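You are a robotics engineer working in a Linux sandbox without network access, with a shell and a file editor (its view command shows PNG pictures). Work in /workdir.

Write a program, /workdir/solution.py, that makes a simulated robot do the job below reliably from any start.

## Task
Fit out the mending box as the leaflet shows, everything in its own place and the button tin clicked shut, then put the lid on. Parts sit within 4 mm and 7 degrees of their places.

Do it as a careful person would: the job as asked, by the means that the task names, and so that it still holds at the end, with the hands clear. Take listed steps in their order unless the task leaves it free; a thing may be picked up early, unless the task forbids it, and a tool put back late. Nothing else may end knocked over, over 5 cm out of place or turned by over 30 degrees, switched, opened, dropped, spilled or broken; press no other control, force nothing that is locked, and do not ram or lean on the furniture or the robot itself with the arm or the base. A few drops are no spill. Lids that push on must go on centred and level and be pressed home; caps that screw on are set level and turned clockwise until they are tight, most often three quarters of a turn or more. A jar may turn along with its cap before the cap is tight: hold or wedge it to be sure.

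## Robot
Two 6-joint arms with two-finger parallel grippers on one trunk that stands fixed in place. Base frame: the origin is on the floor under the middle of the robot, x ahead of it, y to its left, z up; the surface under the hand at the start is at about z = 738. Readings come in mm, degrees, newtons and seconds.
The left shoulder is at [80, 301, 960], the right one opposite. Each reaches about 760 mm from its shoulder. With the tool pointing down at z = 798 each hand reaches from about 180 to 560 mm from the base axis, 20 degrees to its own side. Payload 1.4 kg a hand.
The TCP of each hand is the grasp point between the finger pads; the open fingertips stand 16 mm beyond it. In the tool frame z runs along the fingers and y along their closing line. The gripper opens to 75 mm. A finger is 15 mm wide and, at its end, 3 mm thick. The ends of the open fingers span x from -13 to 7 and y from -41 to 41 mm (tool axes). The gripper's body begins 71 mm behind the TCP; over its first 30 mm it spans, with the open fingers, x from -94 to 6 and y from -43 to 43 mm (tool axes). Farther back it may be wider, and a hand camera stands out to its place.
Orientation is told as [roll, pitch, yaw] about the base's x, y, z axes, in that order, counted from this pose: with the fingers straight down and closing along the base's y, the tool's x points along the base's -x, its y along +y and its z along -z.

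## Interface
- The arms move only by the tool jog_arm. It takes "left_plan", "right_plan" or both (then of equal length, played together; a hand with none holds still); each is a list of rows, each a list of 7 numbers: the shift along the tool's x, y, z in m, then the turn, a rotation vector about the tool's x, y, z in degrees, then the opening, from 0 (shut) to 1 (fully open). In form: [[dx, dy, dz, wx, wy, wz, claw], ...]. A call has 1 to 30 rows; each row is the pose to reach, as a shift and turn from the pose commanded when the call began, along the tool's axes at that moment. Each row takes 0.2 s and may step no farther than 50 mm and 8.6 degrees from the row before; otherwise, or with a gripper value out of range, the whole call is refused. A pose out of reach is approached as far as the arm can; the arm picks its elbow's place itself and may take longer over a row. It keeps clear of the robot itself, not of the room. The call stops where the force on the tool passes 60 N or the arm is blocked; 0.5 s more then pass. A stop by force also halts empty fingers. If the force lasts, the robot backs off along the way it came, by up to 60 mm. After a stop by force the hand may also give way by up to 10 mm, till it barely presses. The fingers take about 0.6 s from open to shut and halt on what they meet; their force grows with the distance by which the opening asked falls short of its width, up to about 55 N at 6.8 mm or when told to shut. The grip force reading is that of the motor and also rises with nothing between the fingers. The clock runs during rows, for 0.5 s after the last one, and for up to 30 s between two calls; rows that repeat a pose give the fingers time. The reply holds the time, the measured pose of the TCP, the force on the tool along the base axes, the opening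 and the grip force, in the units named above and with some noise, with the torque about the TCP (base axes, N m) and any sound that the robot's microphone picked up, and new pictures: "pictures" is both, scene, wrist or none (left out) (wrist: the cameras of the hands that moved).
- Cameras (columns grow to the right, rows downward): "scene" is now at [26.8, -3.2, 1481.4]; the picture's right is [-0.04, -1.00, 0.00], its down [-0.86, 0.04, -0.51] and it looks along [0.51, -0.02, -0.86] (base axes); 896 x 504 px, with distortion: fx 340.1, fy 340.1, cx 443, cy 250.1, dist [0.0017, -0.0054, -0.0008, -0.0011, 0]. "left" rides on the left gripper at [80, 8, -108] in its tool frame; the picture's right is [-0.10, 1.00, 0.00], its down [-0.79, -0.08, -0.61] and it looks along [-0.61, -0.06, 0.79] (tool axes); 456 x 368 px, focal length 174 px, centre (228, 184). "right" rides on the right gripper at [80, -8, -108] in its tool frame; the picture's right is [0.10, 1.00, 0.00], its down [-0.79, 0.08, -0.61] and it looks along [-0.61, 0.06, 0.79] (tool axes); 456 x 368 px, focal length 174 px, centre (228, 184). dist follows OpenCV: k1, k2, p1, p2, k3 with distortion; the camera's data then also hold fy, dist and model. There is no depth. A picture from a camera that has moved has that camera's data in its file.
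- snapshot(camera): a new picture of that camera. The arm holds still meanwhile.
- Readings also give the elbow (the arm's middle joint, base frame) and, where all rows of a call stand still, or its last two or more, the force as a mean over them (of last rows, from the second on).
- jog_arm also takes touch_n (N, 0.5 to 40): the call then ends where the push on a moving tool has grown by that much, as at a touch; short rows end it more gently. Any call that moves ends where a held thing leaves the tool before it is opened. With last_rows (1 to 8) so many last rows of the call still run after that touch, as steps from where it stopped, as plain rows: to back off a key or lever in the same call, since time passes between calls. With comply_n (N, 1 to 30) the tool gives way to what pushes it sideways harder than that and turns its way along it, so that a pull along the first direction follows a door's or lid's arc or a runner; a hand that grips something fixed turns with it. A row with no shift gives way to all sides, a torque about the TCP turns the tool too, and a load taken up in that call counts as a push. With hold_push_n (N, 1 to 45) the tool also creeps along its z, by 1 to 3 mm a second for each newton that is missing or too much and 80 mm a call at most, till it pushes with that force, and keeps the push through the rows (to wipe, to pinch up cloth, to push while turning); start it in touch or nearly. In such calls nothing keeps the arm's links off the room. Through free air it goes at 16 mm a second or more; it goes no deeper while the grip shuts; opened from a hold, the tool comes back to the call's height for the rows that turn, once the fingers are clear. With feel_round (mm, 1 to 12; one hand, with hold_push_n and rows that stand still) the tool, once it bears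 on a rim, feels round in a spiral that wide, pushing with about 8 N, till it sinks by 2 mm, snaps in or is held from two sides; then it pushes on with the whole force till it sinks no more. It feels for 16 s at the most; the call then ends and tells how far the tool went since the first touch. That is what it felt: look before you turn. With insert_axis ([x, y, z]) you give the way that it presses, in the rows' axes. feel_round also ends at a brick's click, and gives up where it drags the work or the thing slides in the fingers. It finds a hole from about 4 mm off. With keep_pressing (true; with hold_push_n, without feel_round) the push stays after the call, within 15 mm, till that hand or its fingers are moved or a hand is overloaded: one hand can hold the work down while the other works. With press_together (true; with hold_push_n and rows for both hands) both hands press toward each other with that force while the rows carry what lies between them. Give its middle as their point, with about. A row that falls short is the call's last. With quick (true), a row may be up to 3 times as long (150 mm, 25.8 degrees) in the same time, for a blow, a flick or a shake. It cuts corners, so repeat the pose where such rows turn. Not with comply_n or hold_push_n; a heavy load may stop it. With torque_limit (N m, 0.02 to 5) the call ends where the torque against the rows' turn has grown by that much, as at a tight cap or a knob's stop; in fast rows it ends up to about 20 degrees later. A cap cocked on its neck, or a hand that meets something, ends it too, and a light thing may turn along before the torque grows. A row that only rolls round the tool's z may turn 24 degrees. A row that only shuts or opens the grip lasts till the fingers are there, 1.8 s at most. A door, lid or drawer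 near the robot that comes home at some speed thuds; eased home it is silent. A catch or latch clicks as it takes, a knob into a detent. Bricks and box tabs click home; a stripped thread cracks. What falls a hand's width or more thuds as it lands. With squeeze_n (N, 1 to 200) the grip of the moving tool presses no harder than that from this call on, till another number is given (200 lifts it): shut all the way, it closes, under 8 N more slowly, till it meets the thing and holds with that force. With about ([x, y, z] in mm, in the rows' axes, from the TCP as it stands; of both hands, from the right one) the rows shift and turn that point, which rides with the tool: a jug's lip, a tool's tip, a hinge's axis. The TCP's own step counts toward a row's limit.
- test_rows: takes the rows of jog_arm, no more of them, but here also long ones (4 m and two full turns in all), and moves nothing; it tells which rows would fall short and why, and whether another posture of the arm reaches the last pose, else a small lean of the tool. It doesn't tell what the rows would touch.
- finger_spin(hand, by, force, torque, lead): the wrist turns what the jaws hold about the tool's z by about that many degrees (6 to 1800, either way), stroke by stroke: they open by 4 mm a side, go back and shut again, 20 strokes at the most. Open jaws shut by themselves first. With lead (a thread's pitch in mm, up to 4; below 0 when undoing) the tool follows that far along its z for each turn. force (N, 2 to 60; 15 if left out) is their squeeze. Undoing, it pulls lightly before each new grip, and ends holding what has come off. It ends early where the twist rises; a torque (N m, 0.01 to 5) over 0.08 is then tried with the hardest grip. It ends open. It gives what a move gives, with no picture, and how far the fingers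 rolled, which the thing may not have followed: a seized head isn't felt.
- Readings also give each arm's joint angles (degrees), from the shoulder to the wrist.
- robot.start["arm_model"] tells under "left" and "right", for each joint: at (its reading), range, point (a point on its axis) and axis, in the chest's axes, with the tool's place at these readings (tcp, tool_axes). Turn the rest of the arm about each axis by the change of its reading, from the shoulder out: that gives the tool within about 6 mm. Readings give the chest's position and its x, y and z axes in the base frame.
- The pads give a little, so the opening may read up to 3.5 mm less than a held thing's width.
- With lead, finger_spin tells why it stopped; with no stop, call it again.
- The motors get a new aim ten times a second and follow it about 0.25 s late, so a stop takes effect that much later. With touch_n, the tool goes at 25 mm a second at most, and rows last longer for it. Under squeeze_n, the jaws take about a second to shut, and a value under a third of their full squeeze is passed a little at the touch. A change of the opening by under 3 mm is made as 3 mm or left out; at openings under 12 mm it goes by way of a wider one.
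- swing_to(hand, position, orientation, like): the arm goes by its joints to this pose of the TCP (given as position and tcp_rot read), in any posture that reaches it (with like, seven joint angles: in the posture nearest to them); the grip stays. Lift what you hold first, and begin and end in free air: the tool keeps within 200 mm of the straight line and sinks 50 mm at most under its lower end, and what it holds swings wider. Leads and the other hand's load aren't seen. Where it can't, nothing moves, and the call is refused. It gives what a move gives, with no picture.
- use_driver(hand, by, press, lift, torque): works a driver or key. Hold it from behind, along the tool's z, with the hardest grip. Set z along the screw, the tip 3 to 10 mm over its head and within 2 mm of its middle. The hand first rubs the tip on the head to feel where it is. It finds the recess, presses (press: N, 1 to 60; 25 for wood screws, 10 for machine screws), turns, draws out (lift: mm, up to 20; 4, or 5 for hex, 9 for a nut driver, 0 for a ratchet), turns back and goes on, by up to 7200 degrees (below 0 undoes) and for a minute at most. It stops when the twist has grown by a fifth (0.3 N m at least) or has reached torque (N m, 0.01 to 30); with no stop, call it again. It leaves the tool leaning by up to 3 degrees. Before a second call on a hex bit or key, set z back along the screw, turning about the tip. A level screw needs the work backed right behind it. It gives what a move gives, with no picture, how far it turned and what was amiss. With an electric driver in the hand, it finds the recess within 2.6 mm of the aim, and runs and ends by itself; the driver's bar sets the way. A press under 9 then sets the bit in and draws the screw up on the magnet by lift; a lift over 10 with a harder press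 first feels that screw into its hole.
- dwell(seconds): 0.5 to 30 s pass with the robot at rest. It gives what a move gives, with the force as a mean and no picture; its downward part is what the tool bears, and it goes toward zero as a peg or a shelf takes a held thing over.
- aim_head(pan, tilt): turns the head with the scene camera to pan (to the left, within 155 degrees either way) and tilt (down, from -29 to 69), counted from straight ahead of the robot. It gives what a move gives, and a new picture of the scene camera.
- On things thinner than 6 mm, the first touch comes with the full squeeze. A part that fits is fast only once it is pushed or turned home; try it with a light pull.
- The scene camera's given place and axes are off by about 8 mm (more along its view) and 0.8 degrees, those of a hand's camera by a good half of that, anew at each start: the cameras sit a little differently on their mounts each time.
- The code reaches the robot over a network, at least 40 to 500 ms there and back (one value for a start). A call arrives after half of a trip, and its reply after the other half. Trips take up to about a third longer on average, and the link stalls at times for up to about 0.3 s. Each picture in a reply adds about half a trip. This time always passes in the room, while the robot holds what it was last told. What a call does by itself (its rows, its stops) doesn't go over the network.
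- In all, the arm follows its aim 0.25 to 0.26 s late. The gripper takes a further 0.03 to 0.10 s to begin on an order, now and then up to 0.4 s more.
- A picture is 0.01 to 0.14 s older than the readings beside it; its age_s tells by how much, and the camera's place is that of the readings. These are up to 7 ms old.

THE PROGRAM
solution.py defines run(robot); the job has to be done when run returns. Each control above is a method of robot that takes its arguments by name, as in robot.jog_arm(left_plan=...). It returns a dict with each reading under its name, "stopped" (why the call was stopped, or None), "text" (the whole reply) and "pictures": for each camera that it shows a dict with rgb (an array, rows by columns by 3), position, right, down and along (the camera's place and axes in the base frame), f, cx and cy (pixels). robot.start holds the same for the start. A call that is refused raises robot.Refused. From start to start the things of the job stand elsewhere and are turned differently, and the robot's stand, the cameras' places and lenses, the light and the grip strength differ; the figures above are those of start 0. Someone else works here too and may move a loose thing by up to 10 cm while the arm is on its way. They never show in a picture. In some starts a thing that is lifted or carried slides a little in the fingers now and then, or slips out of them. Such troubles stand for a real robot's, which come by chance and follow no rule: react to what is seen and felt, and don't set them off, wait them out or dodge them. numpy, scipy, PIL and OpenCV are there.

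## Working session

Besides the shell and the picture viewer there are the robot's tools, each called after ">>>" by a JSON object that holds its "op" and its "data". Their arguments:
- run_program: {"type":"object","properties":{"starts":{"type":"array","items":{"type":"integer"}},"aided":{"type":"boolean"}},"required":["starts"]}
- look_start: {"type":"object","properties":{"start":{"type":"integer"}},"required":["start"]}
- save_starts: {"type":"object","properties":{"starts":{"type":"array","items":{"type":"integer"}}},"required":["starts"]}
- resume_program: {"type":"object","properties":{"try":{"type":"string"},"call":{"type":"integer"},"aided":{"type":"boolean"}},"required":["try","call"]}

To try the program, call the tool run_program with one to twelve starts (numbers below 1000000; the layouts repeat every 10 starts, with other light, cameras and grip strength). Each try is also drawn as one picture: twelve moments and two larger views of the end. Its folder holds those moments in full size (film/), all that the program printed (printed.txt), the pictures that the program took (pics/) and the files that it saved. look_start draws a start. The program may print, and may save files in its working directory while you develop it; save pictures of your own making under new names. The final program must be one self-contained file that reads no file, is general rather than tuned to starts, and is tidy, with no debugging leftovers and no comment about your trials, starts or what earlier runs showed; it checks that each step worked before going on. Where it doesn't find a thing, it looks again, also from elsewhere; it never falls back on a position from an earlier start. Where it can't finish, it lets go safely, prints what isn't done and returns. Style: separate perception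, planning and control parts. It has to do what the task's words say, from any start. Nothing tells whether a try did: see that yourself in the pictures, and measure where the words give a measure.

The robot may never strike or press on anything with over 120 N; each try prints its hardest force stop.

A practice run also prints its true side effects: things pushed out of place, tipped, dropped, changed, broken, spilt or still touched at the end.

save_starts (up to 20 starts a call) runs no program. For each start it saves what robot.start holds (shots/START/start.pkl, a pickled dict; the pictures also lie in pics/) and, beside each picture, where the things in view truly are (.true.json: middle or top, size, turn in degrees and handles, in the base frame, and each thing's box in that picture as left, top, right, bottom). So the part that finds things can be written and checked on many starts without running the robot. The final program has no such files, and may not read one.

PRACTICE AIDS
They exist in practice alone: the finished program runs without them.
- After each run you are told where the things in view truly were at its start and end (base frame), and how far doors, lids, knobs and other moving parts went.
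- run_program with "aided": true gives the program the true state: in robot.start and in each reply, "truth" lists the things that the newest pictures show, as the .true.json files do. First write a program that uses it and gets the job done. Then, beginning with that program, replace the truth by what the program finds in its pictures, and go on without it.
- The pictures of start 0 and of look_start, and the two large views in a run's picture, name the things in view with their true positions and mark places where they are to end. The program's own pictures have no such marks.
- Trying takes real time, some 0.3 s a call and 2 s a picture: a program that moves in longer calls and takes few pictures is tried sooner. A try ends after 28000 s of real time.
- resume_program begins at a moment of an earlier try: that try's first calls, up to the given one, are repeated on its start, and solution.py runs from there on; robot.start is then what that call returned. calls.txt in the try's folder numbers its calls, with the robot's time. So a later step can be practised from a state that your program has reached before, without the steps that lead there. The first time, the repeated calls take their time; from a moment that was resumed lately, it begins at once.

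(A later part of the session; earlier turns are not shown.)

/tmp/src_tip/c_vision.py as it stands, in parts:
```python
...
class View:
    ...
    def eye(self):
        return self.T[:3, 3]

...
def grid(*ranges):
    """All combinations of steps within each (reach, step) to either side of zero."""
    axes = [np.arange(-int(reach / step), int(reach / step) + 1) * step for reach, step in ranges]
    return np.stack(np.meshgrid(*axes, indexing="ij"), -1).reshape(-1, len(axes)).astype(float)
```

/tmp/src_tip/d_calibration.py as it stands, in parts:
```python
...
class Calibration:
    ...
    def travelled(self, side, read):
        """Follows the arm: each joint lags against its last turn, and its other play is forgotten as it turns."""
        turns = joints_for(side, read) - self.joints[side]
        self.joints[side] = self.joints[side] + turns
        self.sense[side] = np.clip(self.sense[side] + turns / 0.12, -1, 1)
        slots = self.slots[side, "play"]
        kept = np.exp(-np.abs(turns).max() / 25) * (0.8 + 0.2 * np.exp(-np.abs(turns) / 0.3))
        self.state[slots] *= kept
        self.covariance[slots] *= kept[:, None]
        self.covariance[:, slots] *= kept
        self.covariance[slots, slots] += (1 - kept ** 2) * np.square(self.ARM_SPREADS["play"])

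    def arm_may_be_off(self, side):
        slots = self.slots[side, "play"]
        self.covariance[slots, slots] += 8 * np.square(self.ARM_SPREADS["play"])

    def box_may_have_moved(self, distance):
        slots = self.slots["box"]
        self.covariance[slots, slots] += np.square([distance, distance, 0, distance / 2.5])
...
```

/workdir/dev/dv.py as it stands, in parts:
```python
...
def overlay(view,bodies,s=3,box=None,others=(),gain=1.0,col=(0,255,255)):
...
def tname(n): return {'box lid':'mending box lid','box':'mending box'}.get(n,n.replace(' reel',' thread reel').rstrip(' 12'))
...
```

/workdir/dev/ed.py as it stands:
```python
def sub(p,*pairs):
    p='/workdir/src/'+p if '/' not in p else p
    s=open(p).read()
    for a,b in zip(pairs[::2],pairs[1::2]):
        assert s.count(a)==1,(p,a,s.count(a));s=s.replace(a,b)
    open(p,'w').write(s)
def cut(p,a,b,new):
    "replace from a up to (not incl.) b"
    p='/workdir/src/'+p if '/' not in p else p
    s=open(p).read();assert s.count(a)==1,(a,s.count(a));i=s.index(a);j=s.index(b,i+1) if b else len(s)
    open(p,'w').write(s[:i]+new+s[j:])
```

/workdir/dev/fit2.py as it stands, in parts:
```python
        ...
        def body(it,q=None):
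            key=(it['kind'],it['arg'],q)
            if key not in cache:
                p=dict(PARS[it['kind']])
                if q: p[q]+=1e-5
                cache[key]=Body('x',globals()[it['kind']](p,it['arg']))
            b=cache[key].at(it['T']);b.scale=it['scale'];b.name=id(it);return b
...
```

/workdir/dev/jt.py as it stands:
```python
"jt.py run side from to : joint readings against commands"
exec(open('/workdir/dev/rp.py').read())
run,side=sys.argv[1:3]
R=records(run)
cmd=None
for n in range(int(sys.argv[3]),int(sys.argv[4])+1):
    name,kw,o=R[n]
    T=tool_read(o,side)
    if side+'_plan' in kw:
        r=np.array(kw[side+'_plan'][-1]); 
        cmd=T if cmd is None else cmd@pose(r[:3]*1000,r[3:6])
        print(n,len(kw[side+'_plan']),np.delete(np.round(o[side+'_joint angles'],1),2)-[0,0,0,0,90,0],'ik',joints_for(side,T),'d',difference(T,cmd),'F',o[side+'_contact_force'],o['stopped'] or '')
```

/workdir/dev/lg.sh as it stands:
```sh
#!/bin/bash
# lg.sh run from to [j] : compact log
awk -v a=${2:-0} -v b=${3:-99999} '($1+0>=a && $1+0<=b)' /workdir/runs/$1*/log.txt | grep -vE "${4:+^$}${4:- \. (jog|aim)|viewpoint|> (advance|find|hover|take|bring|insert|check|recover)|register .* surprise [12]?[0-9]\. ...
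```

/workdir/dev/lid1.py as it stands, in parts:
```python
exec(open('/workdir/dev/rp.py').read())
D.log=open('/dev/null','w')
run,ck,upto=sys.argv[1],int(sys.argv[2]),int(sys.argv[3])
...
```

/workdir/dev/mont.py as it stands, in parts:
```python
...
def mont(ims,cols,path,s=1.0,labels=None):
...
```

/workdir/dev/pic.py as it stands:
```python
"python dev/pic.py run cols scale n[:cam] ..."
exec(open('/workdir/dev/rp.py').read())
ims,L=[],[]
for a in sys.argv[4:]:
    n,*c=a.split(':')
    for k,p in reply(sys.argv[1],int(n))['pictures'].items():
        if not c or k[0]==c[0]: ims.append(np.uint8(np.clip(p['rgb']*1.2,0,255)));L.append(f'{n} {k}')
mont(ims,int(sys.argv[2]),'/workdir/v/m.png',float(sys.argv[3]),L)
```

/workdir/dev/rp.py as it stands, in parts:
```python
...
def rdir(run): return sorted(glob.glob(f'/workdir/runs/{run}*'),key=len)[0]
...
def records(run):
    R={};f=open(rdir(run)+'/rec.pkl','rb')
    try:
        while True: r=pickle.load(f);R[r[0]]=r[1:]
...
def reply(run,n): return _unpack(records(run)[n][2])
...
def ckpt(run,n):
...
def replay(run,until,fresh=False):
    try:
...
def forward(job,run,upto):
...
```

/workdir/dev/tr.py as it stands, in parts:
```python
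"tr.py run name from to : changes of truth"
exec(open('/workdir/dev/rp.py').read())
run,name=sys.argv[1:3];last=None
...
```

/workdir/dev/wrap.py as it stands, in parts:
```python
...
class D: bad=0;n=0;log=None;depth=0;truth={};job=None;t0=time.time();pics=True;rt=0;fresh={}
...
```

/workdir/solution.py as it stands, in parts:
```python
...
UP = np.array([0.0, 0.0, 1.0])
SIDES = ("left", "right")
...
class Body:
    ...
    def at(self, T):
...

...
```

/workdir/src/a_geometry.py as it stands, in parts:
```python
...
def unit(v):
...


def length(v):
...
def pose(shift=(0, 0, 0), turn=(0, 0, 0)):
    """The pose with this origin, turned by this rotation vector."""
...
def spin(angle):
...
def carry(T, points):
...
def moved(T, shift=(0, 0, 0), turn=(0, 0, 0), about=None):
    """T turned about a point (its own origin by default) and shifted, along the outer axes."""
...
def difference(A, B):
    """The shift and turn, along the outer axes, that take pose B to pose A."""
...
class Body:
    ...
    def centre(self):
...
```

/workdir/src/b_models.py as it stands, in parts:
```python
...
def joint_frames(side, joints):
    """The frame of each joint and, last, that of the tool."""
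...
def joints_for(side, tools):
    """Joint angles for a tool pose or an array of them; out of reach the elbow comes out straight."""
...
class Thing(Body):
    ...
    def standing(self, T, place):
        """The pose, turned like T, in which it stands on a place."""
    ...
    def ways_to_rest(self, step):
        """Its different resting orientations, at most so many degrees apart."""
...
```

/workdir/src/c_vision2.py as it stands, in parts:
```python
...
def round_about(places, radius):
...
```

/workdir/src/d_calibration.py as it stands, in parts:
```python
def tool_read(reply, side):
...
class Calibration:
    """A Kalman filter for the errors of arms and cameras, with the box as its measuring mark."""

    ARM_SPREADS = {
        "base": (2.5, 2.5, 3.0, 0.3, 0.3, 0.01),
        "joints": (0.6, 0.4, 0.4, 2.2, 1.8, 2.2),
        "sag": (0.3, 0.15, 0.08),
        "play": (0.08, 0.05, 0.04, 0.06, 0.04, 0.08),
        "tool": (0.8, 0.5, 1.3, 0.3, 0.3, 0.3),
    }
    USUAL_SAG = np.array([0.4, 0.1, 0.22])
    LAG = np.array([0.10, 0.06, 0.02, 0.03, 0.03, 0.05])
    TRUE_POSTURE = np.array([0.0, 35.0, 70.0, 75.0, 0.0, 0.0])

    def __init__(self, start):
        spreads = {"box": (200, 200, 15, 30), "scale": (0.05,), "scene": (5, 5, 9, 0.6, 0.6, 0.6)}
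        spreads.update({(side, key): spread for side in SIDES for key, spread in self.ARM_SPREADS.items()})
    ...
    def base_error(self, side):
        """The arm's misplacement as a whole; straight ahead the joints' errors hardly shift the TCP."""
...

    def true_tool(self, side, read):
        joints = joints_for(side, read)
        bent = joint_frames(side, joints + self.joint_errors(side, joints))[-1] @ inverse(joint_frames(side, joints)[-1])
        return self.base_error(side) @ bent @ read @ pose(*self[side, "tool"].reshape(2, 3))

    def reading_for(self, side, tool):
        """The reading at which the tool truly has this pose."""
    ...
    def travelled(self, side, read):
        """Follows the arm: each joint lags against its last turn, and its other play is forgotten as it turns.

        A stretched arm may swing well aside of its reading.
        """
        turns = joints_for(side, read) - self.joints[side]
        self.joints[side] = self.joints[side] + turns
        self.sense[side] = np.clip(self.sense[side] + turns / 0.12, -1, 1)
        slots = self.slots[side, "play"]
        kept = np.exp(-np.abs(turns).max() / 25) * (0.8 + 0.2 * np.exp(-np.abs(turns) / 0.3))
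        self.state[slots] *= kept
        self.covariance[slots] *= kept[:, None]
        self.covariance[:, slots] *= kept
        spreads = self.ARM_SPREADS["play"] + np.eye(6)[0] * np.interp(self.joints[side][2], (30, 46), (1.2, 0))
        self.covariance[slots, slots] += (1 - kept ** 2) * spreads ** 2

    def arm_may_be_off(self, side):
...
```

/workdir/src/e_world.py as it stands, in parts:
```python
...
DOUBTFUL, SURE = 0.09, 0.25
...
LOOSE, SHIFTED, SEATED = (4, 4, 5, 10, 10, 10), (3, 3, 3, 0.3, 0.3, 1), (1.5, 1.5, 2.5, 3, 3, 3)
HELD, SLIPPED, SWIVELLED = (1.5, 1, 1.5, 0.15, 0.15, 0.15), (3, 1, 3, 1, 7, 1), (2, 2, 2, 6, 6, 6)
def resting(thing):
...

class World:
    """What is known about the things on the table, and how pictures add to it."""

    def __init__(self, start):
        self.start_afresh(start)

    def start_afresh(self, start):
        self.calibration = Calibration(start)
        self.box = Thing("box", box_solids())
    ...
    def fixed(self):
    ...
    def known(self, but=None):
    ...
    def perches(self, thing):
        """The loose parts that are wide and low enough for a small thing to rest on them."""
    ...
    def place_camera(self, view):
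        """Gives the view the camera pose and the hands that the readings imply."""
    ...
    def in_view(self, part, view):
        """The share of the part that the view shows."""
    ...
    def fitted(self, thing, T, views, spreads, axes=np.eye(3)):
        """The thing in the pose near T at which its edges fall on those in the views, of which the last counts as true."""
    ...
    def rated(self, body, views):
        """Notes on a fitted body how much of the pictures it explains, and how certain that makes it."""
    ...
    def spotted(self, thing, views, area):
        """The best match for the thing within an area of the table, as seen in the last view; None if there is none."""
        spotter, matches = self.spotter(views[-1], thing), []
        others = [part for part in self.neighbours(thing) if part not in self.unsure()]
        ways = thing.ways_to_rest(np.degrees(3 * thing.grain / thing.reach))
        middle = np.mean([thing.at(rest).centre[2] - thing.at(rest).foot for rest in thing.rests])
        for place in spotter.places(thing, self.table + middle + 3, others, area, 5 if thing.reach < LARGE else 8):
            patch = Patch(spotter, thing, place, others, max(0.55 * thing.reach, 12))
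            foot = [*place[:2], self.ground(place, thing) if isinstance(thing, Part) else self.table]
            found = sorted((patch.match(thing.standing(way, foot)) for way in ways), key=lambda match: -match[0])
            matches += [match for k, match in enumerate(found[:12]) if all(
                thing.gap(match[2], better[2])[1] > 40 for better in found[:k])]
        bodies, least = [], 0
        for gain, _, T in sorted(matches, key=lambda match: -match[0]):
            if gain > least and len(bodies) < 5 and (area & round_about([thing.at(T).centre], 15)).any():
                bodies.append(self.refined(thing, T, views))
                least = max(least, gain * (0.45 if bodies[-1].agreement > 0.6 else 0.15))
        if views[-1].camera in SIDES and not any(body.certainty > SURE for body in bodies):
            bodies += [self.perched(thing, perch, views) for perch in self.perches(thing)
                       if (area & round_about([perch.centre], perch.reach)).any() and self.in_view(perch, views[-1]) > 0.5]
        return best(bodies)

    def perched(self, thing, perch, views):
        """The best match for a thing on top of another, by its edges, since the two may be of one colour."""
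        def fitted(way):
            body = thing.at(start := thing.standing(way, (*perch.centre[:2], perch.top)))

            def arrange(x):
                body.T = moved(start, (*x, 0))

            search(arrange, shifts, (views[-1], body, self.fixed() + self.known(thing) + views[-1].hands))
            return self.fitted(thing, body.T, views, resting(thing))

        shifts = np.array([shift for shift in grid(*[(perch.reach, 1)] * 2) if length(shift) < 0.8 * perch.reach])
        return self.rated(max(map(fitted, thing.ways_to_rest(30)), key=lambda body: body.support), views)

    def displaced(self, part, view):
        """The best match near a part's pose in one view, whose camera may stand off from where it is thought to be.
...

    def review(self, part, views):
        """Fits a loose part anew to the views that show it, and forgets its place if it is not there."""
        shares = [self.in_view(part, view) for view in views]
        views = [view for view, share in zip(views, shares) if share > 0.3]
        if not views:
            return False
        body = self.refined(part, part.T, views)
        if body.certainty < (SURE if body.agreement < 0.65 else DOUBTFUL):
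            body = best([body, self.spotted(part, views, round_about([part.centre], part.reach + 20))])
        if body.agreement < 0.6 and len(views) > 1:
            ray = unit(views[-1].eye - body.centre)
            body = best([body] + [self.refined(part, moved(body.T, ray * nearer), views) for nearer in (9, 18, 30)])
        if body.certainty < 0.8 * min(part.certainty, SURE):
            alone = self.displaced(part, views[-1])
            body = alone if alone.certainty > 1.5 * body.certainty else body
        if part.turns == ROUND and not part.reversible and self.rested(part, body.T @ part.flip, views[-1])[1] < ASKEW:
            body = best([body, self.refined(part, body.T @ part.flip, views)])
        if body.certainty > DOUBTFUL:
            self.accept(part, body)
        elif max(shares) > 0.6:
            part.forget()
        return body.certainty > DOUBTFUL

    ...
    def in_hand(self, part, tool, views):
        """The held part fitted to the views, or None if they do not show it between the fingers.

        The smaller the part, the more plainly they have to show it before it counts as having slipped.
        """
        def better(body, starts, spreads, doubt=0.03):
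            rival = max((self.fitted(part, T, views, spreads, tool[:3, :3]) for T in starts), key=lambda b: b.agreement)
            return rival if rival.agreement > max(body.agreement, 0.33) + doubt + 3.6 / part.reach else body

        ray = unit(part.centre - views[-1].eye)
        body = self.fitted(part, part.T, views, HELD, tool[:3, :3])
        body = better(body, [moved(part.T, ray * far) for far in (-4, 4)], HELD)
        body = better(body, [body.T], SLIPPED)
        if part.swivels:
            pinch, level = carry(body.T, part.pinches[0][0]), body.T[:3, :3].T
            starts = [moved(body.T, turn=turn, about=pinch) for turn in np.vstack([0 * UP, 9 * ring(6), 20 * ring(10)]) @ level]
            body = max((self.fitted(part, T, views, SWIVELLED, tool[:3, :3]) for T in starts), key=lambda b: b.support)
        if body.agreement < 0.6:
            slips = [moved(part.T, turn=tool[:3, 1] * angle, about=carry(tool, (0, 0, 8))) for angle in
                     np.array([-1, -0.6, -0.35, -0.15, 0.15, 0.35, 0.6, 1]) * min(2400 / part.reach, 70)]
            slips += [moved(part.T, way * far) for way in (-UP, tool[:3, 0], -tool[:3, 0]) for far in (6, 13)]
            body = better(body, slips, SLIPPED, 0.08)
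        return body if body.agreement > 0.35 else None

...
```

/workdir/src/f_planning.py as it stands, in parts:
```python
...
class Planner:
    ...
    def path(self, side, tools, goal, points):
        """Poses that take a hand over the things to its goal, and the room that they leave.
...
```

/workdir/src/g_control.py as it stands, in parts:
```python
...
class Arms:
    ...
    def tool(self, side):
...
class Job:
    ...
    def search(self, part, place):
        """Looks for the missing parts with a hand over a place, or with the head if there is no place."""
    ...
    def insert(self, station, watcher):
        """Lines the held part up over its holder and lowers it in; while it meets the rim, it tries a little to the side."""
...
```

```bash
cd /workdir && python - <<'E'
import sys; sys.path.insert(0,'dev')
from ed import *
sub('src/e_world.py','''        if views[-1].camera in SIDES and not any(body.certainty > SURE for body in bodies):
            bodies += [self.perched(thing, perch, views) for perch in self.perches(thing)
                       if (area & round_about([perch.centre], perch.reach)).any() and self.in_view(perch, views[-1]) > 0.5]
''','''        if not any(body.certainty > SURE for body in bodies):
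            bodies += [self.perched(thing, perch, views) for perch in self.perches(thing) if length(perch.centre - views[-1].eye) < 400
                       and (area & round_about([perch.centre], perch.reach)).any() and self.in_view(perch, views[-1]) > 0.5]
''')
E
X="register|path|search_for" W=170 dev/lg.sh 030_start17 415 480 | head -70
```

```text
422 lower 2.2
422 sink True [0.1 0.8 -1.7]
425 seen_through 0.08 agr 0.78
425 check_seat white reel True off [-0.2 0.2 -0.1 0 0.8 -0] [595.5 153.1 776.7] tilt 1 cert 0.36 terr [2.5 2.1 -1.3]
425 ATTEMPT red reel 0 real 1265 cpu 182
427 review red reel True [815.4 322.3 767.1] tilt 0 cert 0.35 terr [16.4 -0.7 -1.9]
427 pick red reel cost inf None None width None stations 0
427 MISHAP hover no hand can get it to its place
427 ATTEMPT red reel 1.0 real 1271 cpu 184
429 review red reel True [808.2 334.9 767.8] tilt 0 cert 0.60 terr [9.2 11.9 -1.2]
431 review red reel True [804.8 328 767] tilt 0 cert 0.29 terr [5.8 5 -2]
431 pick red reel cost 30.8 left [785 328 798] tilt 66 width 24 stations 1
433 review red reel True [806.2 329.6 768.8] tilt 0 cert 0.40 terr [7.2 6.6 -0.2]
441 lower 2.5
442 review red reel False None
442 MISHAP take it is no longer where it was
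442 ATTEMPT red reel 2.0 real 1296 cpu 189
446 review red reel True [805.9 325.9 767.3] tilt 0 cert 0.55 terr [6.9 2.9 -1.7]
449 review red reel True [801.5 327.4 767.2] tilt 0 cert 0.27 terr [2.5 4.4 -1.8]
451 review red reel True [804.2 327.4 767.2] tilt 0 cert 0.43 terr [5.2 4.4 -1.8]
451 pick red reel cost 30.2 left [784 325 798] tilt 66 width 24 stations 1
454 review red reel True [847.4 353.8 767.3] tilt 0 cert 0.13 terr [48.4 30.8 -1.7]
454 pick red reel cost inf None None width None stations 0
454 MISHAP hover no hand can get it to its place
454 ATTEMPT red reel 3.0 real 1324 cpu 195
457 review red reel True [805.8 327.1 767.9] tilt 0 cert 0.63 terr [6.8 4.1 -1.1]
459 review red reel True [805.1 326.2 767.8] tilt 0 cert 0.65 terr [6.1 3.2 -1.2]
462 review red reel True [804.3 326.9 766.9] tilt 0 cert 0.58 terr [5.3 3.9 -2.1]
462 pick red reel cost 30.3 left [784 324 798] tilt 66 width 24 stations 1
464 review red reel False None
464 MISHAP hover it is no longer where it was
464 ATTEMPT red reel 4.0 real 1347 cpu 199
468 review red reel True [804.5 326.6 766.9] tilt 0 cert 0.58 terr [5.5 3.6 -2.1]
470 review red reel True [804.3 325.2 766.7] tilt 0 cert 0.61 terr [5.3 2.2 -2.3]
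473 review red reel True [805.1 326.8 767.9] tilt 0 cert 0.62 terr [6.1 3.8 -1.1]
473 pick red reel cost 29.8 left [785 324 799] tilt 66 width 24 stations 1
476 review red reel True [842.9 354.3 767] tilt 0 cert 0.15 terr [43.9 31.3 -2]
476 pick red reel cost inf None None width None stations 0
476 MISHAP hover no hand can get it to its place
476 ATTEMPT red reel 5.0 real 1376 cpu 204
478 review red reel True [804.5 332.7 767.7] tilt 0 cert 0.44 terr [5.5 9.7 -1.3]
```

```bash
cd /workdir && python dev/pic.py 030_start17 3 1 433 442 454 464 476 516; X="path|search_for" W=170 dev/lg.sh 030_start17 452 454 j;  python dev/jt.py 030_start17 left 432 442; grep "red reel" runs/028_start17/log.txt | sed -E 's/ +/ /g' | cut -c1-150 | tail -20 | head -16
```

```text
452  jog l 24 [781.3, 323.7, 883.0] F [-3.7, -0.7, -0.2] w 44.6 
453  jog l 2 [787.4, 322.9, 834.9] F [-2.1, 0.3, 0.2] w 44.6 
454  jog l 1 {'pictures': 'wrist'} [787.5, 323.0, 835.2] F [-1.8, -0.1, 0.4] w 44.6 
454 review red reel True [847.4 353.8 767.3] tilt 0 cert 0.13 terr [48.4 30.8 -1.7]
454 pick red reel cost inf None None width None stations 0
454 MISHAP hover no hand can get it to its place
454 > recover
454 ATTEMPT red reel 3.0 real 1324 cpu 195
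454 > advance
454 > find
454 viewpoint left cost 3.5 [766 307 880] tilt 62
432 20 [-2.4 87.1 14.9 15.5 -2.8 -3.2] ik [ 2.4 87.6 13.8 16.1  2.9  3.3] d [0. 0. 0. 0. 0. 0.] F [-0.1, 0.6, 0.8] 
433 1 [-2.6 87.1 14.8 15.4 -2.8 -3.2] ik [ 2.6 86.3 16.4 14.6  2.8  3.2] d [ 0.1  3.4  1.2 -0.  -0.2  0.3] F [0.5, 0.6, -0.4] 
434 2 [-2.8 85.5 21.4 10.8 -3.2 -2.8] ik [ 2.8 85.6 21.3 10.9  3.2  2.8] d [-1.5  3.7 -0.5 -0.4  0.3  0.5] F [2.7, 0.2, -1.2] 
435 1 [-2.9 85.5 22.1  9.3 -3.2 -2.8] ik [ 2.9 85.4 22.2  9.3  3.1  2.8] d [ 0.4  3.7  5.  -0.3 -0.5  0.5] F [-1.9, -0.2, 1.0] 
436 1 [-2.9 87.4 19.  10.3 -3.2 -2.8] ik [ 2.9 87.3 19.2 10.3  3.1  2.8] d [ 1.2  3.6  4.9 -0.3 -0.4  0.5] F [-1.8, 0.6, 0.8] 
437 1 [-2.9 87.4 20.6  9.1 -3.2 -2.8] ik [ 2.9 87.2 21.1  8.8  3.2  2.8] d [ 0.2  3.3  2.9 -0.3 -0.3  0.4] F [2.3, 0.5, -1.8] 
438 1 [-2.8 87.7 20.7  8.6 -3.2 -2.8] ik [ 2.9 87.8 20.6  8.5  3.3  2.8] d [ 0.9  2.9  5.8 -0.3 -0.5  0.3] F [-0.1, -0.6, 1.4] 
439 1 [-2.8 88.1 21.2  7.7 -3.1 -2.8] ik [ 2.8 88.2 21.1  7.8  3.2  2.8] d [ 0.4  2.6  4.6 -0.3 -0.4  0.4] F [0.1, -0.2, -0.8] 
440 1 [-2.8 88.2 21.7  7.  -3.1 -2.8] ik [ 2.8 88.  22.   6.9  3.1  2.8] d [ 0.4  2.8  7.2 -0.3 -0.5  0.5] F [-1.7, 1.3, 8.9] 
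441 1 [-2.7 88.5 19.8  8.6 -3.1 -2.8] ik [ 2.7 88.5 19.9  8.6  3.1  2.8] d [ 0.7  2.4  4.6 -0.3 -0.3  0.4] F [-0.6, 0.4, 0.2] 
442 1 [-2.7 88.6 19.8  8.6 -3.1 -2.8] ik [ 2.7 88.3 20.3  8.3  3.1  2.8] d [ 0.6  2.4  4.2 -0.3 -0.3  0.4] F [-0.3, -1.3, 0.4] 
 87 275s END ['short divider 1', 'short divider 2', 'white reel', 'yellow reel', 'red reel', 'green reel', 'blue reel', 'black reel', 'green needle ca
```

View /workdir/v/m.png

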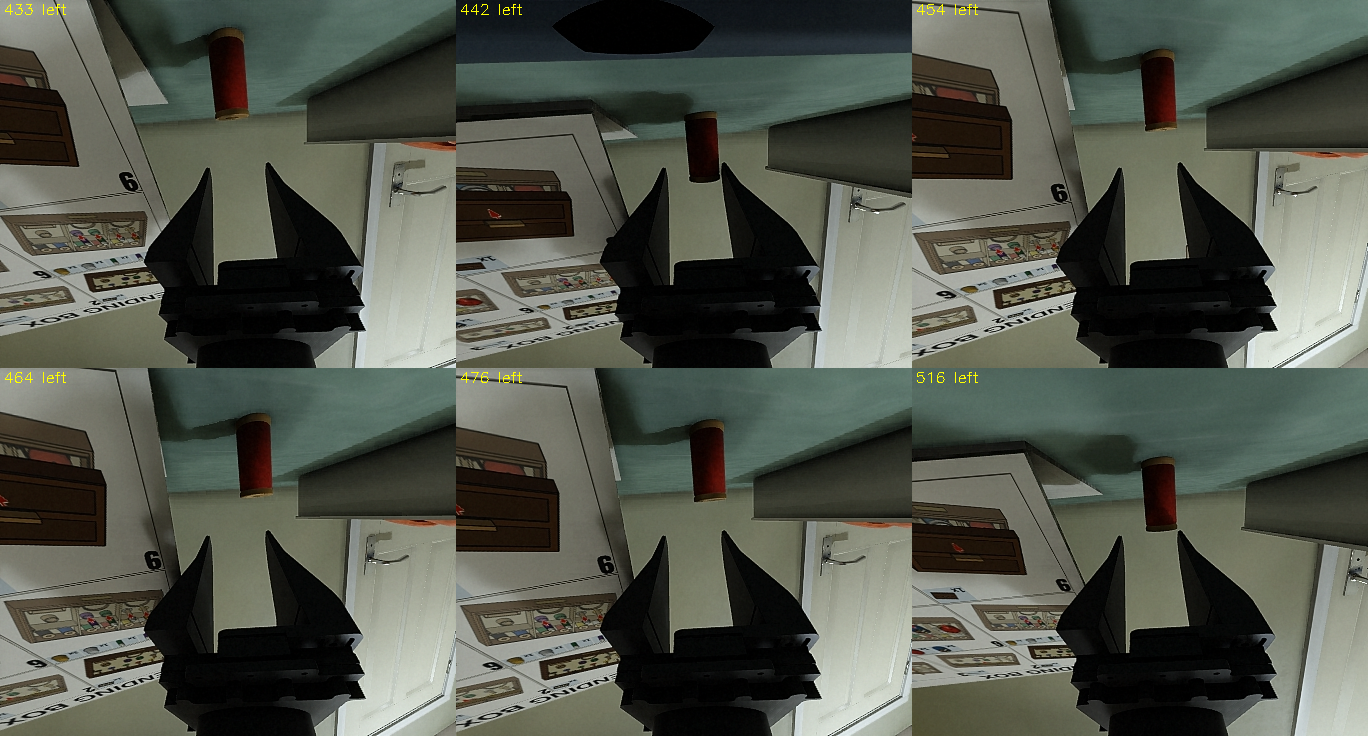

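```bash
cd /workdir && cat > /tmp/t.py <<'E'
exec(open('/workdir/dev/rp.py').read())
run='030_start17'
ims=[]
for n in (433,442,454,464,476,516):
    D.log=open('/dev/null','w')
    job=replay(run,n-1);w=job.world
    if D.n!=n-1: print('diverged',D.n)
    V=forward(job,run,n);v=V[n][0]
    p=[q for q in w.parts if q.name=='red reel'][0]
    p.T=p.standing(np.eye(4),(804.5,326.5,w.table));p.certainty=.5
    b=w.displaced(p,v)
    f=w.fitted(p,b.T,[v],(15,15,15,1,1,1))
    print(n,'view',w.in_view(p,v),b.centre,round(b.agreement,2),round(b.certainty,2),'free',f.centre,round(f.agreement,2),'eye',v.eye)
    ims.append(overlay(v,[p]+w.furniture+w.trays[:1],1))
mont(ims,3,'/workdir/v/m.png',1)
E
python /tmp/t.py | grep -v register
```

```text
diverged 431
433 view 1.0 [793.7 327.9 769.5] 0.8 0.48 free [793.2 327.9 769.7] 0.81 eye [658.  327.9 811.3]
diverged 440
442 view 1.0 [800.4 338.2 768. ] 0.27 -0.08 free [796.2 337.9 769.1] 0.27 eye [658.6 329.  777.1]
diverged 452
454 view 1.0 [840.  351.4 766.9] 0.28 0.18 free [830.1 348.3 770.7] 0.29 eye [658.5 307.6 814.1]
diverged 462
464 view 1.0 [837.3 354.2 767.3] 0.26 0.16 free [831.3 352.1 769.8] 0.27 eye [659.6 304.1 815.8]
diverged 474
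476 view 1.0 [842.9 354.2 767. ] 0.23 0.15 free [846.8 355.5 765.3] 0.25 eye [659.2 305.6 813.9]
diverged 514
516 view 1.0 [806.  336.8 767.5] 0.11 -0.05 free [794.8 338.5 769.9] 0.21 eye [658.1 346.1 790.8]
```

View /workdir/v/m.png

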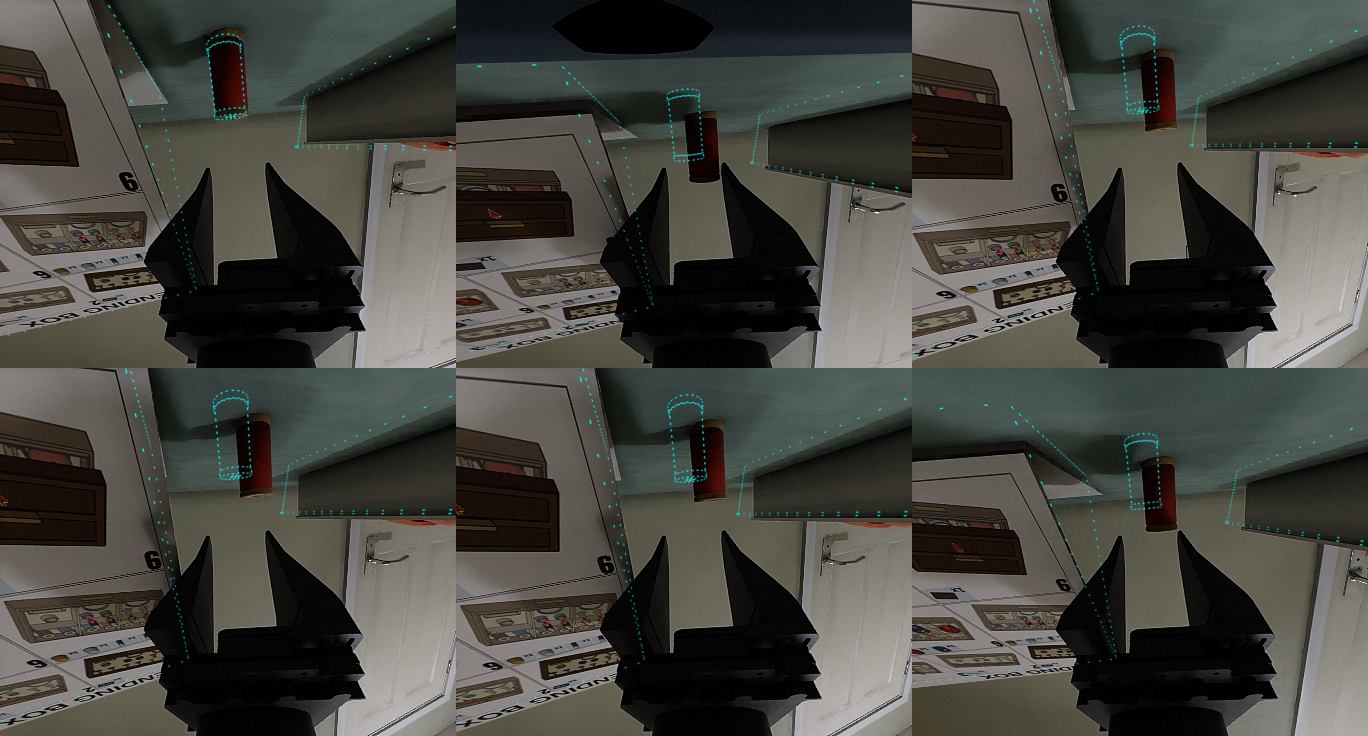

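```bash
cd /workdir && cat > /tmp/t.py <<'E'
exec(open('/workdir/dev/rp.py').read())
run='030_start17'
D.log=open('/dev/null','w')
job=ckpt(run,425);w=job.world
V=forward(job,run,575)
p=[q for q in w.parts if q.name=='red reel'][0]
T0=p.standing(np.eye(4),(802,325.5,w.table))
def offset(p,T0,v):
    b=p.at(T0)
    def arrange(x): b.T=moved(T0,v.T[:3,:2]@x)
    search(arrange,grid((30,1),(30,1)),(v,b,v.hands))
    ray=unit(b.centre-v.eye)
    f=max((w.fitted(p,moved(b.T,ray*d),[v],(8,8,8,1,1,1)) for d in (-15,0,15)),key=lambda b:b.support)
    return f.centre-p.at(T0).centre,round(f.agreement,2)
R=records(run)
for n in V:
    for v in V[n]:
        if v.camera=='left' and w.in_view(p.at(T0),v)>.7 and length(v.eye-T0[:3,3])<330:
            o=R[n][2];q=np.delete(o['left_joint angles'],2);q0=np.delete(R[n-2][2]['left_joint angles'],2)
            print(n,*offset(p,T0,v),q,(q-q0)[:3],o['left_contact_force'],o['chest position'],o['pictures']['left'].get('age_s'))
E
python /tmp/t.py | grep -v register | sed -E 's/ +/ /g'
```

```text
427 [0. 4.5 7.2] 0.77 [ -4. 72.5 38.3 11.3 68. -59. ] [-19.1 18.5 -20. ] [-0.5, 0.3, -0.4] [0.1, -0.2, 960.2] 0.051
429 [2.9 9.5 4.3] 0.89 [ 6.7 67.9 40.1 34.9 95.1 -98.2] [10.7 -4.6 1.8] [2.1, -0.4, 0.1] [0.1, -0.2, 960.2] 0.045
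431 [2.5 2.6 0.1] 0.87 [ 3.9 66.7 51.1 3.2 104.3 -69.2] [-2.8 -1.2 11. ] [2.1, -0.7, 0.1] [0.1, -0.2, 960.2] 0.047
433 [-8.9 2.4 2.4] 0.81 [-2.6 87.1 14.8 15.4 87.2 -3.2] [ -6.5 20.4 -36.3] [0.5, 0.6, -0.4] [0.1, -0.2, 960.2] 0.048
442 [-4.1 12.5 16.8] 0.69 [-2.7 88.6 19.8 8.6 86.9 -2.8] [ 0.1 0.4 -1.9] [-0.3, -1.3, 0.4] [0.1, -0.2, 960.2] 0.05
444 [ 3. 0.2 -0.2] 0.82 [ -1. 61.6 53.2 10.3 77. -68.9] [ 1.7 -27. 33.4] [2.1, 0.5, -0.5] [0.1, -0.2, 960.2] 0.03
446 [3. 0.6 0.2] 0.83 [ 1.2 64.8 51.4 4.9 102. -35.6] [ 2.2 3.2 -1.8] [-2.1, 0.1, 0.0] [0.1, -0.2, 960.2] 0.042
449 [1.7 4.2 2.7] 0.73 [ 3.6 64.6 44. 18.4 109.3 56.6] [ 0.1 0.2 -1.1] [-1.3, 0.4, -0.3] [0.1, -0.2, 960.2] 0.042
451 [ 2.5 0.7 -0. ] 0.8 [ -0.9 63.5 57. 2.5 106.9 78.6] [-4.5 -1.1 13. ] [1.5, -0.6, 0.1] [0.1, -0.2, 960.2] 0.052
454 [-2.9 13.4 15.6] 0.81 [-0.6 82.5 23.8 10.6 95.6 1.5] [ 0.1 7.3 -4.1] [-1.8, -0.1, 0.4] [0.1, -0.2, 960.2] 0.025
457 [1.5 2.5 2.2] 0.84 [ 5.8 70.2 49. 2.8 101.5 -97.6] [ 0.8 -0.7 2.3] [1.5, -0.1, -0.2] [0.1, -0.2, 960.2] 0.039
459 [ 2.9 0.6 -0.1] 0.9 [ -3.7 62.5 53.9 5.2 80.5 -52.2] [-9.5 -7.7 4.9] [-0.3, 0.1, -1.1] [0.1, -0.2, 960.2] 0.051
462 [ 3.3 2.2 -0.5] 0.89 [ 4.6 55.7 54.3 24.4 116.1 48.9] [ 1. -1. 0.5] [-0.2, 0.9, 0.0] [0.1, -0.2, 960.2] 0.056
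464 [-4.2 14.5 16.1] 0.77 [-0.5 85.1 18.1 13.7 95.6 1.6] [ -5.1 29.4 -36.2] [-0.9, -0.2, 0.0] [0.1, -0.2, 960.2] 0.052
466 [3.9 3.2 0.3] 0.86 [ 5.6 67.1 44.6 15.4 110.9 -63.3] [ 6.1 -18. 26.5] [0.4, -1.2, -0.5] [0.1, -0.2, 960.2] 0.052
468 [ 2.7 1.6 -0.7] 0.8 [ 7. 57.5 63.8 0.5 97. -67.3] [ 1.4 -9.6 19.2] [2.2, 0.3, 0.7] [0.1, -0.2, 960.2] 0.055
470 [ 2.5 -0.9 0.5] 0.84 [ -0.9 59.5 63. -0.4 76.1 -70.2] [-7.9 2. -0.8] [-1.6, -0.1, 0.2] [0.1, -0.2, 960.2] 0.032
473 [ 2.6 1.9 -0.3] 0.92 [ 6.4 48.6 79.6 1.5 123.2 90.3] [ 3.2 -5.1 8.1] [-0.3, 0.3, -0.9] [0.1, -0.2, 960.2] 0.051
476 [-3.7 13.7 17.1] 0.74 [-0.6 84.8 19.2 13.2 95.4 1.3] [-0.4 11.6 -1.6] [0.5, 0.2, 0.4] [0.1, -0.2, 960.2] 0.05
478 [1.9 6.5 0.9] 0.7 [ 0.1 67.7 46.8 6.1 114.4 70.7] [ 0.7 -17.1 27.6] [-0.2, 0.9, -0.6] [0.1, -0.2, 960.2] 0.046
481 [1.7 1.9 0.6] 0.94 [-11.2 58.6 54.9 15.6 57.8 -86.6] [-4.8 -4.1 4. ] [1.0, 1.0, -0.5] [0.1, -0.2, 960.2] 0.031
483 [1.7 4. 0.8] 0.8 [ 5.2 62.3 52.2 14.7 91.9 -65.5] [16.4 3.7 -2.7] [-2.5, 1.1, -0.6] [0.1, -0.2, 960.2] 0.051
485 [ 0.7 -0.4 0.1] 0.88 [ -8.6 53.4 72.1 -1.3 54.5 -89. ] [-13.8 -8.9 19.9] [1.3, -0.1, -0.7] [0.1, -0.2, 960.2] 0.046
495 [ 3.2 3.7 -1.3] 0.86 [ 1.7 62. 48.5 30. 86.7 -84.2] [ 37.8 25.5 -23.4] [1.4, 0.1, 0.3] [0.1, -0.2, 960.2] 0.025
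497 [ 1.1 0.6 -0.3] 0.85 [ -6.4 55.8 71.6 -4.3 56.4 -87.3] [-8.1 -6.2 23.1] [2.3, 0.2, -0.3] [0.1, -0.2, 960.2] 0.051
500 [-6.3 -0.9 12.5] 0.77 [ 2.6 63.5 38. 32. 113.6 71. ] [ 3.8 3.3 -14.2] [-0.9, -0.2, -0.1] [0.1, -0.2, 960.2] 0.043
508 [-4.9 12.4 15.6] 0.76 [-4.5 85.6 17.5 14. 78.5 -6.1] [-12.5 31. -39.4] [-1.3, 0.0, 0.6] [0.1, -0.2, 960.2] 0.033
516 [-3.7 12.6 17.1] 0.85 [-4.6 86.6 20.8 9.6 78.1 -6.4] [ 0. -0.6 -1.5] [-0.1, -0.2, -0.3] [0.1, -0.2, 960.2] 0.034
519 [ 1. -1.3 -1.2] 0.84 [ -1.8 63.1 52.8 17.3 70.1 -96.3] [ 0.1 -0.8 1.4] [1.4, 0.3, 0.1] [0.1, -0.2, 960.2] 0.026
521 [ 2.9 0.8 -2. ] 0.89 [ 5.1 60.2 64.5 2.7 98. -97.4] [ 6.9 -2.9 11.7] [0.8, -0.8, 0.4] [0.1, -0.2, 960.2] 0.032
523 [2. 0.9 0.7] 0.73 [ -2.6 64.3 48. 16.8 69. -80.3] [ -7.7 4.1 -16.5] [1.0, -0.1, 0.5] [0.1, -0.2, 960.2] 0.028
526 [ 1.8 0.7 -0. ] 0.93 [ 0.9 50. 83.6 -13.3 101.8 89.5] [ 1.6 -6.4 17.1] [1.5, -1.0, 0.6] [0.1, -0.2, 960.2] 0.036
536 [-0.3 10.7 8.7] 0.81 [ -1.6 70.6 33.6 22.3 82.2 -50.4] [ 1.9 2.8 -4.4] [-3.2, -0.4, 0.4] [0.1, -0.2, 960.2] 0.024
539 [1.1 0.2 0.1] 0.76 [ 1.9 55. 76.5 -11.5 116. 84.4] [ 1.1 -4.7 13.5] [1.0, 0.4, -0.1] [0.1, -0.2, 960.2] 0.037
541 [ 1.3 -0.3 0.5] 0.87 [-8. 60.3 67.5 -8.3 83.5 78.5] [-9.9 5.3 -9. ] [-0.9, -0.1, 0.7] [0.1, -0.2, 960.2] 0.05
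543 [0.5 1.2 0.5] 0.91 [-15.2 57.7 50.3 43.3 101.3 25. ] [ -7.2 -2.6 -17.2] [1.5, 0.8, -0.3] [0.1, -0.2, 960.2] 0.035
546 [1.7 2.9 0. ] 0.84 [ 6.8 63.1 52.9 7.9 97.7 -76.4] [2.5 0.2 1.1] [-0.7, -0.5, -0.7] [0.1, -0.2, 960.2] 0.026
548 [1.6 1.1 0.3] 0.93 [ -6.3 60.5 64.8 -3.4 59.5 -67.8] [-13.1 -2.6 11.9] [2.0, -0.5, 0.0] [0.1, -0.2, 960.2] 0.025
551 [2.6 1. 0.9] 0.84 [ -0.2 61.2 55.9 11.8 112.7 47.6] [ 1.4 0.1 -0.8] [1.1, 0.6, -0.3] [0.1, -0.2, 960.2] 0.053
557 [-5.2 -4.1 5.9] 0.92 [-5.9 63.4 51. 17.4 82.5 80.4] [ -4.3 21.9 -28.7] [-1.2, 0.2, -0.7] [0.1, -0.2, 960.2] 0.031
560 [0.2 4.7 5.3] 0.89 [ -4.2 67.9 40.4 18.7 69.7 -27.1] [ 0.5 0.8 -1.8] [-0.9, -0.3, -0.2] [0.1, -0.2, 960.2] 0.046
562 [ 1.6 1.1 -0.1] 0.87 [ -2.5 56. 82.9 -24.3 66.8 -88.3] [ 1.7 -11.9 42.5] [0.7, -0.4, 0.1] [0.1, -0.2, 960.2] 0.041
566 [-3. 15.7 15. ] 0.8 [-2.6 83. 22.8 11.3 87. -2.8] [ 17.9 46.8 -62.2] [-0.4, 0.6, 0.2] [0.1, -0.2, 960.2] 0.03
575 [-6.2 11.9 15.2] 0.65 [-2.5 89.7 18.5 8.3 87.1 -2.7] [ 0. 0. -0.1] [-1.2, 0.4, 0.3] [0.1, -0.2, 960.2] 0.046
```

```bash
cd /workdir && cat > /tmp/t.py <<'E'
exec(open('/workdir/dev/rp.py').read())
import re
D.log=open('/dev/null','w')
def offset(w,p,T0,v):
    b=p.at(T0)
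    def arrange(x): b.T=moved(T0,v.T[:3,:2]@x)
    search(arrange,grid((30,1),(30,1)),(v,b,v.hands))
    ray=unit(b.centre-v.eye)
    f=max((w.fitted(p,moved(b.T,ray*d),[v],(8,8,8,1,1,1)) for d in (-15,0,15)),key=lambda b:b.support)
    return f.centre-p.at(T0).centre,round(f.agreement,2)
for run,name in (('030_start17','red reel'),('030_start16','red reel'),('030_start15','black reel'),('030_start21','black reel'),('028_start11','black reel'),('030_start23','black reel'),('028_start13','black reel'),('030_start18','red reel'),('030_start19','red reel')):
    L=open(rdir(run)+'/log.txt').read()
    A=[(int(m[1]),m[2]) for m in re.finditer(r'(\d+) +\d+s +ATTEMPT (.*?) [0-9.]+ real',L)]
    k=[i for i,a in enumerate(A) if a[1]==name][0]
    job=ckpt(run,A[k][0]);w=job.world;c=w.calibration
    read,true=(joint_frames('left',c.TRUE_POSTURE+e)[-1][:3,3] for e in (0,c['left','joints']))
    print(run,'comp',read-true,'joints',c['left','joints'],'base',c['left','base'][:3])
    if run=='030_start17': continue
    R=records(run)
    tb=[t for t in R[0][2]['truth'] if t['name']=='mending box'][0];tr=[t for t in R[0][2]['truth'] if t['name']==tname(name)][0]
    key=[k for k in tb if 'mid' in k or 'cent' in k][0]
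    p=[q for q in w.parts if q.name==name][0]
    T0=p.standing(np.eye(4),(*(np.array(tr[key][:2])+w.box.T[:2,3]-tb[key][:2]),w.table))
    V=forward(job,run,A[k][0]+24)
    for n in V:
        for v in V[n]:
            if v.camera=='left' and w.in_view(p.at(T0),v)>.7 and length(v.eye-T0[:3,3])<260 and R[n][2]['left_grip_width']>30:
                print('  ',n,*offset(w,p,T0,v),np.delete(R[n][2]['left_joint angles'],2)[:4])
E
python /tmp/t.py | grep -v register | sed -E 's/ +/ /g'
```

```text
030_start17 comp [-11.2 -0.9 8.4] joints [-0. 0.6 0.6 -3.4 -0.7 -1.4] base [ 2. 1.5 -1. ]
030_start16 comp [9. 1. 0.4] joints [0.4 0.2 0.3 1.9 1.5 1.2] base [ 5.4 -0.3 -1. ]
 233 [ 0.7 -2.8 -2. ] 0.81 [12. 56.8 62.9 -3.7]
 235 [ 6.7 -0.7 5.1] 0.77 [ 6. 83.1 19.1 13.3]
 237 [ 5.8 -0.1 3.3] 0.82 [ 5.7 80.6 20.8 16.5]
 246 [ 6.9 -0.9 4.1] 0.87 [ 5.6 85.3 23.2 7.5]
030_start15 comp [ 7.9 -1.7 1.4] joints [ 0.1 0.8 -0.5 2.3 -0.7 -0.9] base [ 2.3 -0.5 -1. ]
 407 [-2. 2. -0.5] 0.88 [ 7.1 62.4 53.1 8.7]
 409 [4.2 2. 4. ] 0.85 [ 8. 82.2 22.8 8.6]
 417 [6. 0.6 3.8] 0.9 [ 8.1 87.3 21.3 4.5]
030_start21 comp [-5.6 1.1 0.5] joints [ 0.9 -0.3 0.3 -1.6 3. 2.5] base [-1.6 -0.9 -0.6]
 393 [12. 0.5 15.7] 0.16 [-0.8 59. 69.6 -8.6]
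028_start11 comp [-5.6 2. 1.7] joints [ 0.7 -0.1 0.4 -1.7 3. 2.7] base [-0.5 -1. -0.3]
 350 [-0.9 -0.3 5. ] 0.82 [-6.6 86. 19. 8.5]
 359 [3. 0.5 4.1] 0.88 [-6.2 88. 25.5 -0.1]
030_start23 comp [ 4.5 -3.7 1.8] joints [-0.2 -0.2 0.8 0.2 -1.3 1.4] base [-1.1 2.1 0.5]
 181 [ 0.6 -0.1 1.5] 0.82 [-2.4 62.5 47.7 16.2]
 183 [2. 2. 3.3] 0.87 [-4. 81.5 21.8 15.6]
 191 [1.9 1.3 2.8] 0.78 [-4.3 83.4 27.8 8. ]
028_start13 comp [ 4. -2.9 0.6] joints [-0.3 -0.1 0.4 0.5 -1.3 1.4] base [ 0.3 2.3 -1.1]
 169 [0.1 0.3 1.9] 0.81 [ 0.9 69.4 32.1 35.3]
 171 [0.9 0.1 2.8] 0.87 [-4.2 77.6 29.5 11.7]
 179 [ 1.4 -0.2 2.1] 0.89 [-4.1 82.2 30.5 6.2]
030_start18 comp [1.2 2.5 2.3] joints [ 0.2 0.3 0.2 0.1 0.8 -1.5] base [-2.3 -1. -0.1]
 197 [ 2. -0.4 5. ] 0.82 [-15.1 59.1 61.9 -0.9]
 199 [2.2 1. 4.7] 0.7 [-11.3 78.5 30.5 6.8]
 208 [5.1 1.8 5. ] 0.72 [-11.1 81.4 35. -0.6]
030_start19 comp [-0.2 1.1 5.4] joints [ 0.2 0.3 0.8 -0.9 0.2 -2.5] base [ 3. 0.9 -2.6]
 221 [0.4 1.7 2.1] 0.84 [-18.7 74.1 37.2 10. ]
 229 [1.3 1.4 2. ] 0.74 [-18.7 79.5 36.3 5.5]
```

```bash
cd /workdir && python - <<'E'
import sys; sys.path.insert(0,'dev')
from ed import *
cut('src/e_world.py','    def perched(self, thing, perch, views):','    def review(self, part, views):','''    def slid(self, thing, T, view, shifts):
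        """The pose under that one of many shifts at which the thing's edges fall best on those of a view."""
        def arrange(shift):
            body.T = moved(T, shift)

        body = thing.at(T)
        search(arrange, shifts, (view, body, self.fixed() + self.known(thing) + view.hands))
        return body.T

    def perched(self, thing, perch, views):
        """The best match for a thing on top of another, by its edges, since the two may be of one colour."""
        starts = [self.slid(thing, thing.standing(way, (*perch.centre[:2], perch.top)), views[-1], disc(0.8 * perch.reach))
                  for way in thing.ways_to_rest(30)]
        return self.rated(best_supported(self.fitted(thing, T, views, resting(thing)) for T in starts), views)

    def shifted(self, part, view, far):
        """The part where one view shows it, whose camera may stand so far off from where it is thought to be."""
        T, ray = self.slid(part, part.T, view, disc(far) @ view.T[:3, :3].T), unit(part.centre - view.eye)
        return best_supported(self.fitted(part, moved(T, ray * share * far), [view], SHIFTED) for share in (-0.6, -0.3, 0, 0.3, 0.6))

    def displaced(self, part, view):
        """The best match near a part's pose in one view.

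        Against a strange backdrop, its edges alone are enough to confirm a part that was known to be there.
        """
        near = self.rated(self.shifted(part, view, 10), [view])
        near.certainty = max(near.certainty, min(0.9 * part.certainty, near.agreement - 0.45, 0.75 * SURE))
        far = self.spotted(part, [view], round_about([part.centre], part.reach + 20))
        return far if far and far.certainty > near.certainty else near

    def steady(self, part, views):
        """Learns how far a stretched arm stands off its reading, from where its view, the last, shows a part at rest."""
        view = views[-1]
        if self.calibration.stretch(view.camera) > 0.2 and not view.registered:
            body = self.shifted(part, view, 28)
            if body.agreement > 0.55:
                self.calibration.hand_is_off(view.camera, (part.centre - body.centre) * (1 if len(views) > 1 else UP))
                self.place_camera(view)
        return views

''')
sub('src/e_world.py','''class World:''','''def best_supported(bodies):
    return max(bodies, key=lambda body: body.support)


def disc(radius):
    shifts = grid((radius, 1), (radius, 1), (0, 1))
    return shifts[np.linalg.norm(shifts, axis=1) <= radius]


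class World:''','''body = max((self.fitted(part, T, views, SWIVELLED, tool[:3, :3]) for T in starts), key=lambda b: b.support)''',
'''body = best_supported(self.fitted(part, T, views, SWIVELLED, tool[:3, :3]) for T in starts)''')
sub('src/d_calibration.py','''        "tool": (0.8,''','''        "stretch": (5.0, 7.0, 7.0),
        "tool": (0.8,''','''    def true_tool(self, side, read):''','''    def stretch(self, side, joints=None):
        """How nearly straight an arm is, from 0 to 1; the more it is, the farther it strays from its reading."""
        return np.interp((self.joints[side] if joints is None else joints)[2], (23, 48), (1, 0))

    def true_tool(self, side, read):''','''        return self.base_error(side) @ bent @ read @ pose(*self[side, "tool"].reshape(2, 3))''',
'''        stray = carry(spin(joints[0]), self[side, "stretch"]) * self.stretch(side, joints)
        return moved(self.base_error(side) @ bent @ read @ pose(*self[side, "tool"].reshape(2, 3)), stray)''',
'''and its other play is forgotten as it turns.

        A stretched arm may swing well aside of its reading.
        """''','''and its other play is forgotten as it turns."""''',
'''        spreads = self.ARM_SPREADS["play"] + np.eye(6)[0] * np.interp(self.joints[side][2], (30, 46), (1.2, 0))
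        self.covariance[slots, slots] += (1 - kept ** 2) * spreads ** 2
''','''        self.covariance[slots, slots] += (1 - kept ** 2) * np.square(self.ARM_SPREADS["play"])
        slots = self.slots[side, "stretch"]
        self.covariance[slots, slots] = self.covariance[slots, slots].clip(3 ** 2)

    def hand_is_off(self, side, shift):
        """Takes in that the hand of a stretched arm stands off by a shift from where it was thought to be."""
        self.state[self.slots[side, "stretch"]] += carry(spin(-self.joints[side][0]), shift) / max(self.stretch(side), 0.6)
''')
E
grep -n "registered" src/c_vision.py; cat > /tmp/t.py <<'E'
exec(open('/workdir/dev/rp.py').read())
R=records('030_start17')
c=Calibration(reply('030_start17',0))
c.state[c.slots['left','stretch']]=(6,-12,-16)
for n in (433,442,454,536,427):
    T=tool_read(R[n][2],'left');t=c.true_tool('left',T)
    for d in (0,3,-3,-8,-15):
        g=moved(t,(d,0,0));r=c.reading_for('left',g);print(n,d,difference(c.true_tool('left',r),g)[:3],joints_for('left',r)[2].round())
c.state[c.slots['left','stretch']]=(-8,0,-5)
T=tool_read(R[442][2],'left');t=c.true_tool('left',T)
for d in (6,3,0,-3,-8,-15):
    g=moved(t,(d,0,0));r=c.reading_for('left',g);print(n,d,difference(c.true_tool('left',r),g)[:3],joints_for('left',r)[2].round())
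E
python /tmp/t.py | paste - - - 
```

```text
11:        self.camera, self.reply, self.hands, self.spotter, self.registered = camera, reply, [], None, False
433 0 [ 0. -0. -0.] 16.0	433 3 [-0. -0.  0.] 14.0	433 -3 [ 0.  -0.1 -0.1] 25.0
433 -8 [ 0.  -0.1 -0.1] 32.0	433 -15 [ 0. -0. -0.] 38.0	442 0 [-0. -0. -0.] 20.0
442 3 [-0. -0.  0.] 14.0	442 -3 [ 0.1 -0.2 -0.3] 26.0	442 -8 [ 0.1 -0.2 -0.3] 32.0
442 -15 [ 0. -0. -0.] 38.0	454 0 [-0.   0.1  0.1] 23.0	454 3 [-0. -0.  0.] 14.0
454 -3 [ 0.  -0.1 -0.1] 28.0	454 -8 [ 0.  -0.  -0.1] 33.0	454 -15 [ 0. -0. -0.] 40.0
536 0 [-0. -0. -0.] 33.0	536 3 [-0. -0. -0.] 30.0	536 -3 [ 0. -0. -0.] 36.0
536 -8 [ 0. -0. -0.] 41.0	536 -15 [ 0. -0. -0.] 46.0	427 0 [ 0. -0. -0.] 38.0
427 3 [ 0. -0. -0.] 36.0	427 -3 [ 0. -0. -0.] 41.0	427 -8 [ 0. -0. -0.] 45.0
427 -15 [-0. -0. -0.] 50.0	427 6 [0. 0. 0.] 14.0	427 3 [0. 0. 0.] 14.0
427 0 [-0. -0. -0.] 20.0	427 -3 [-0.1 -0.  -0.1] 32.0	427 -8 [-0. -0. -0.] 41.0
427 -15 [-0. -0. -0.] 49.0		
```

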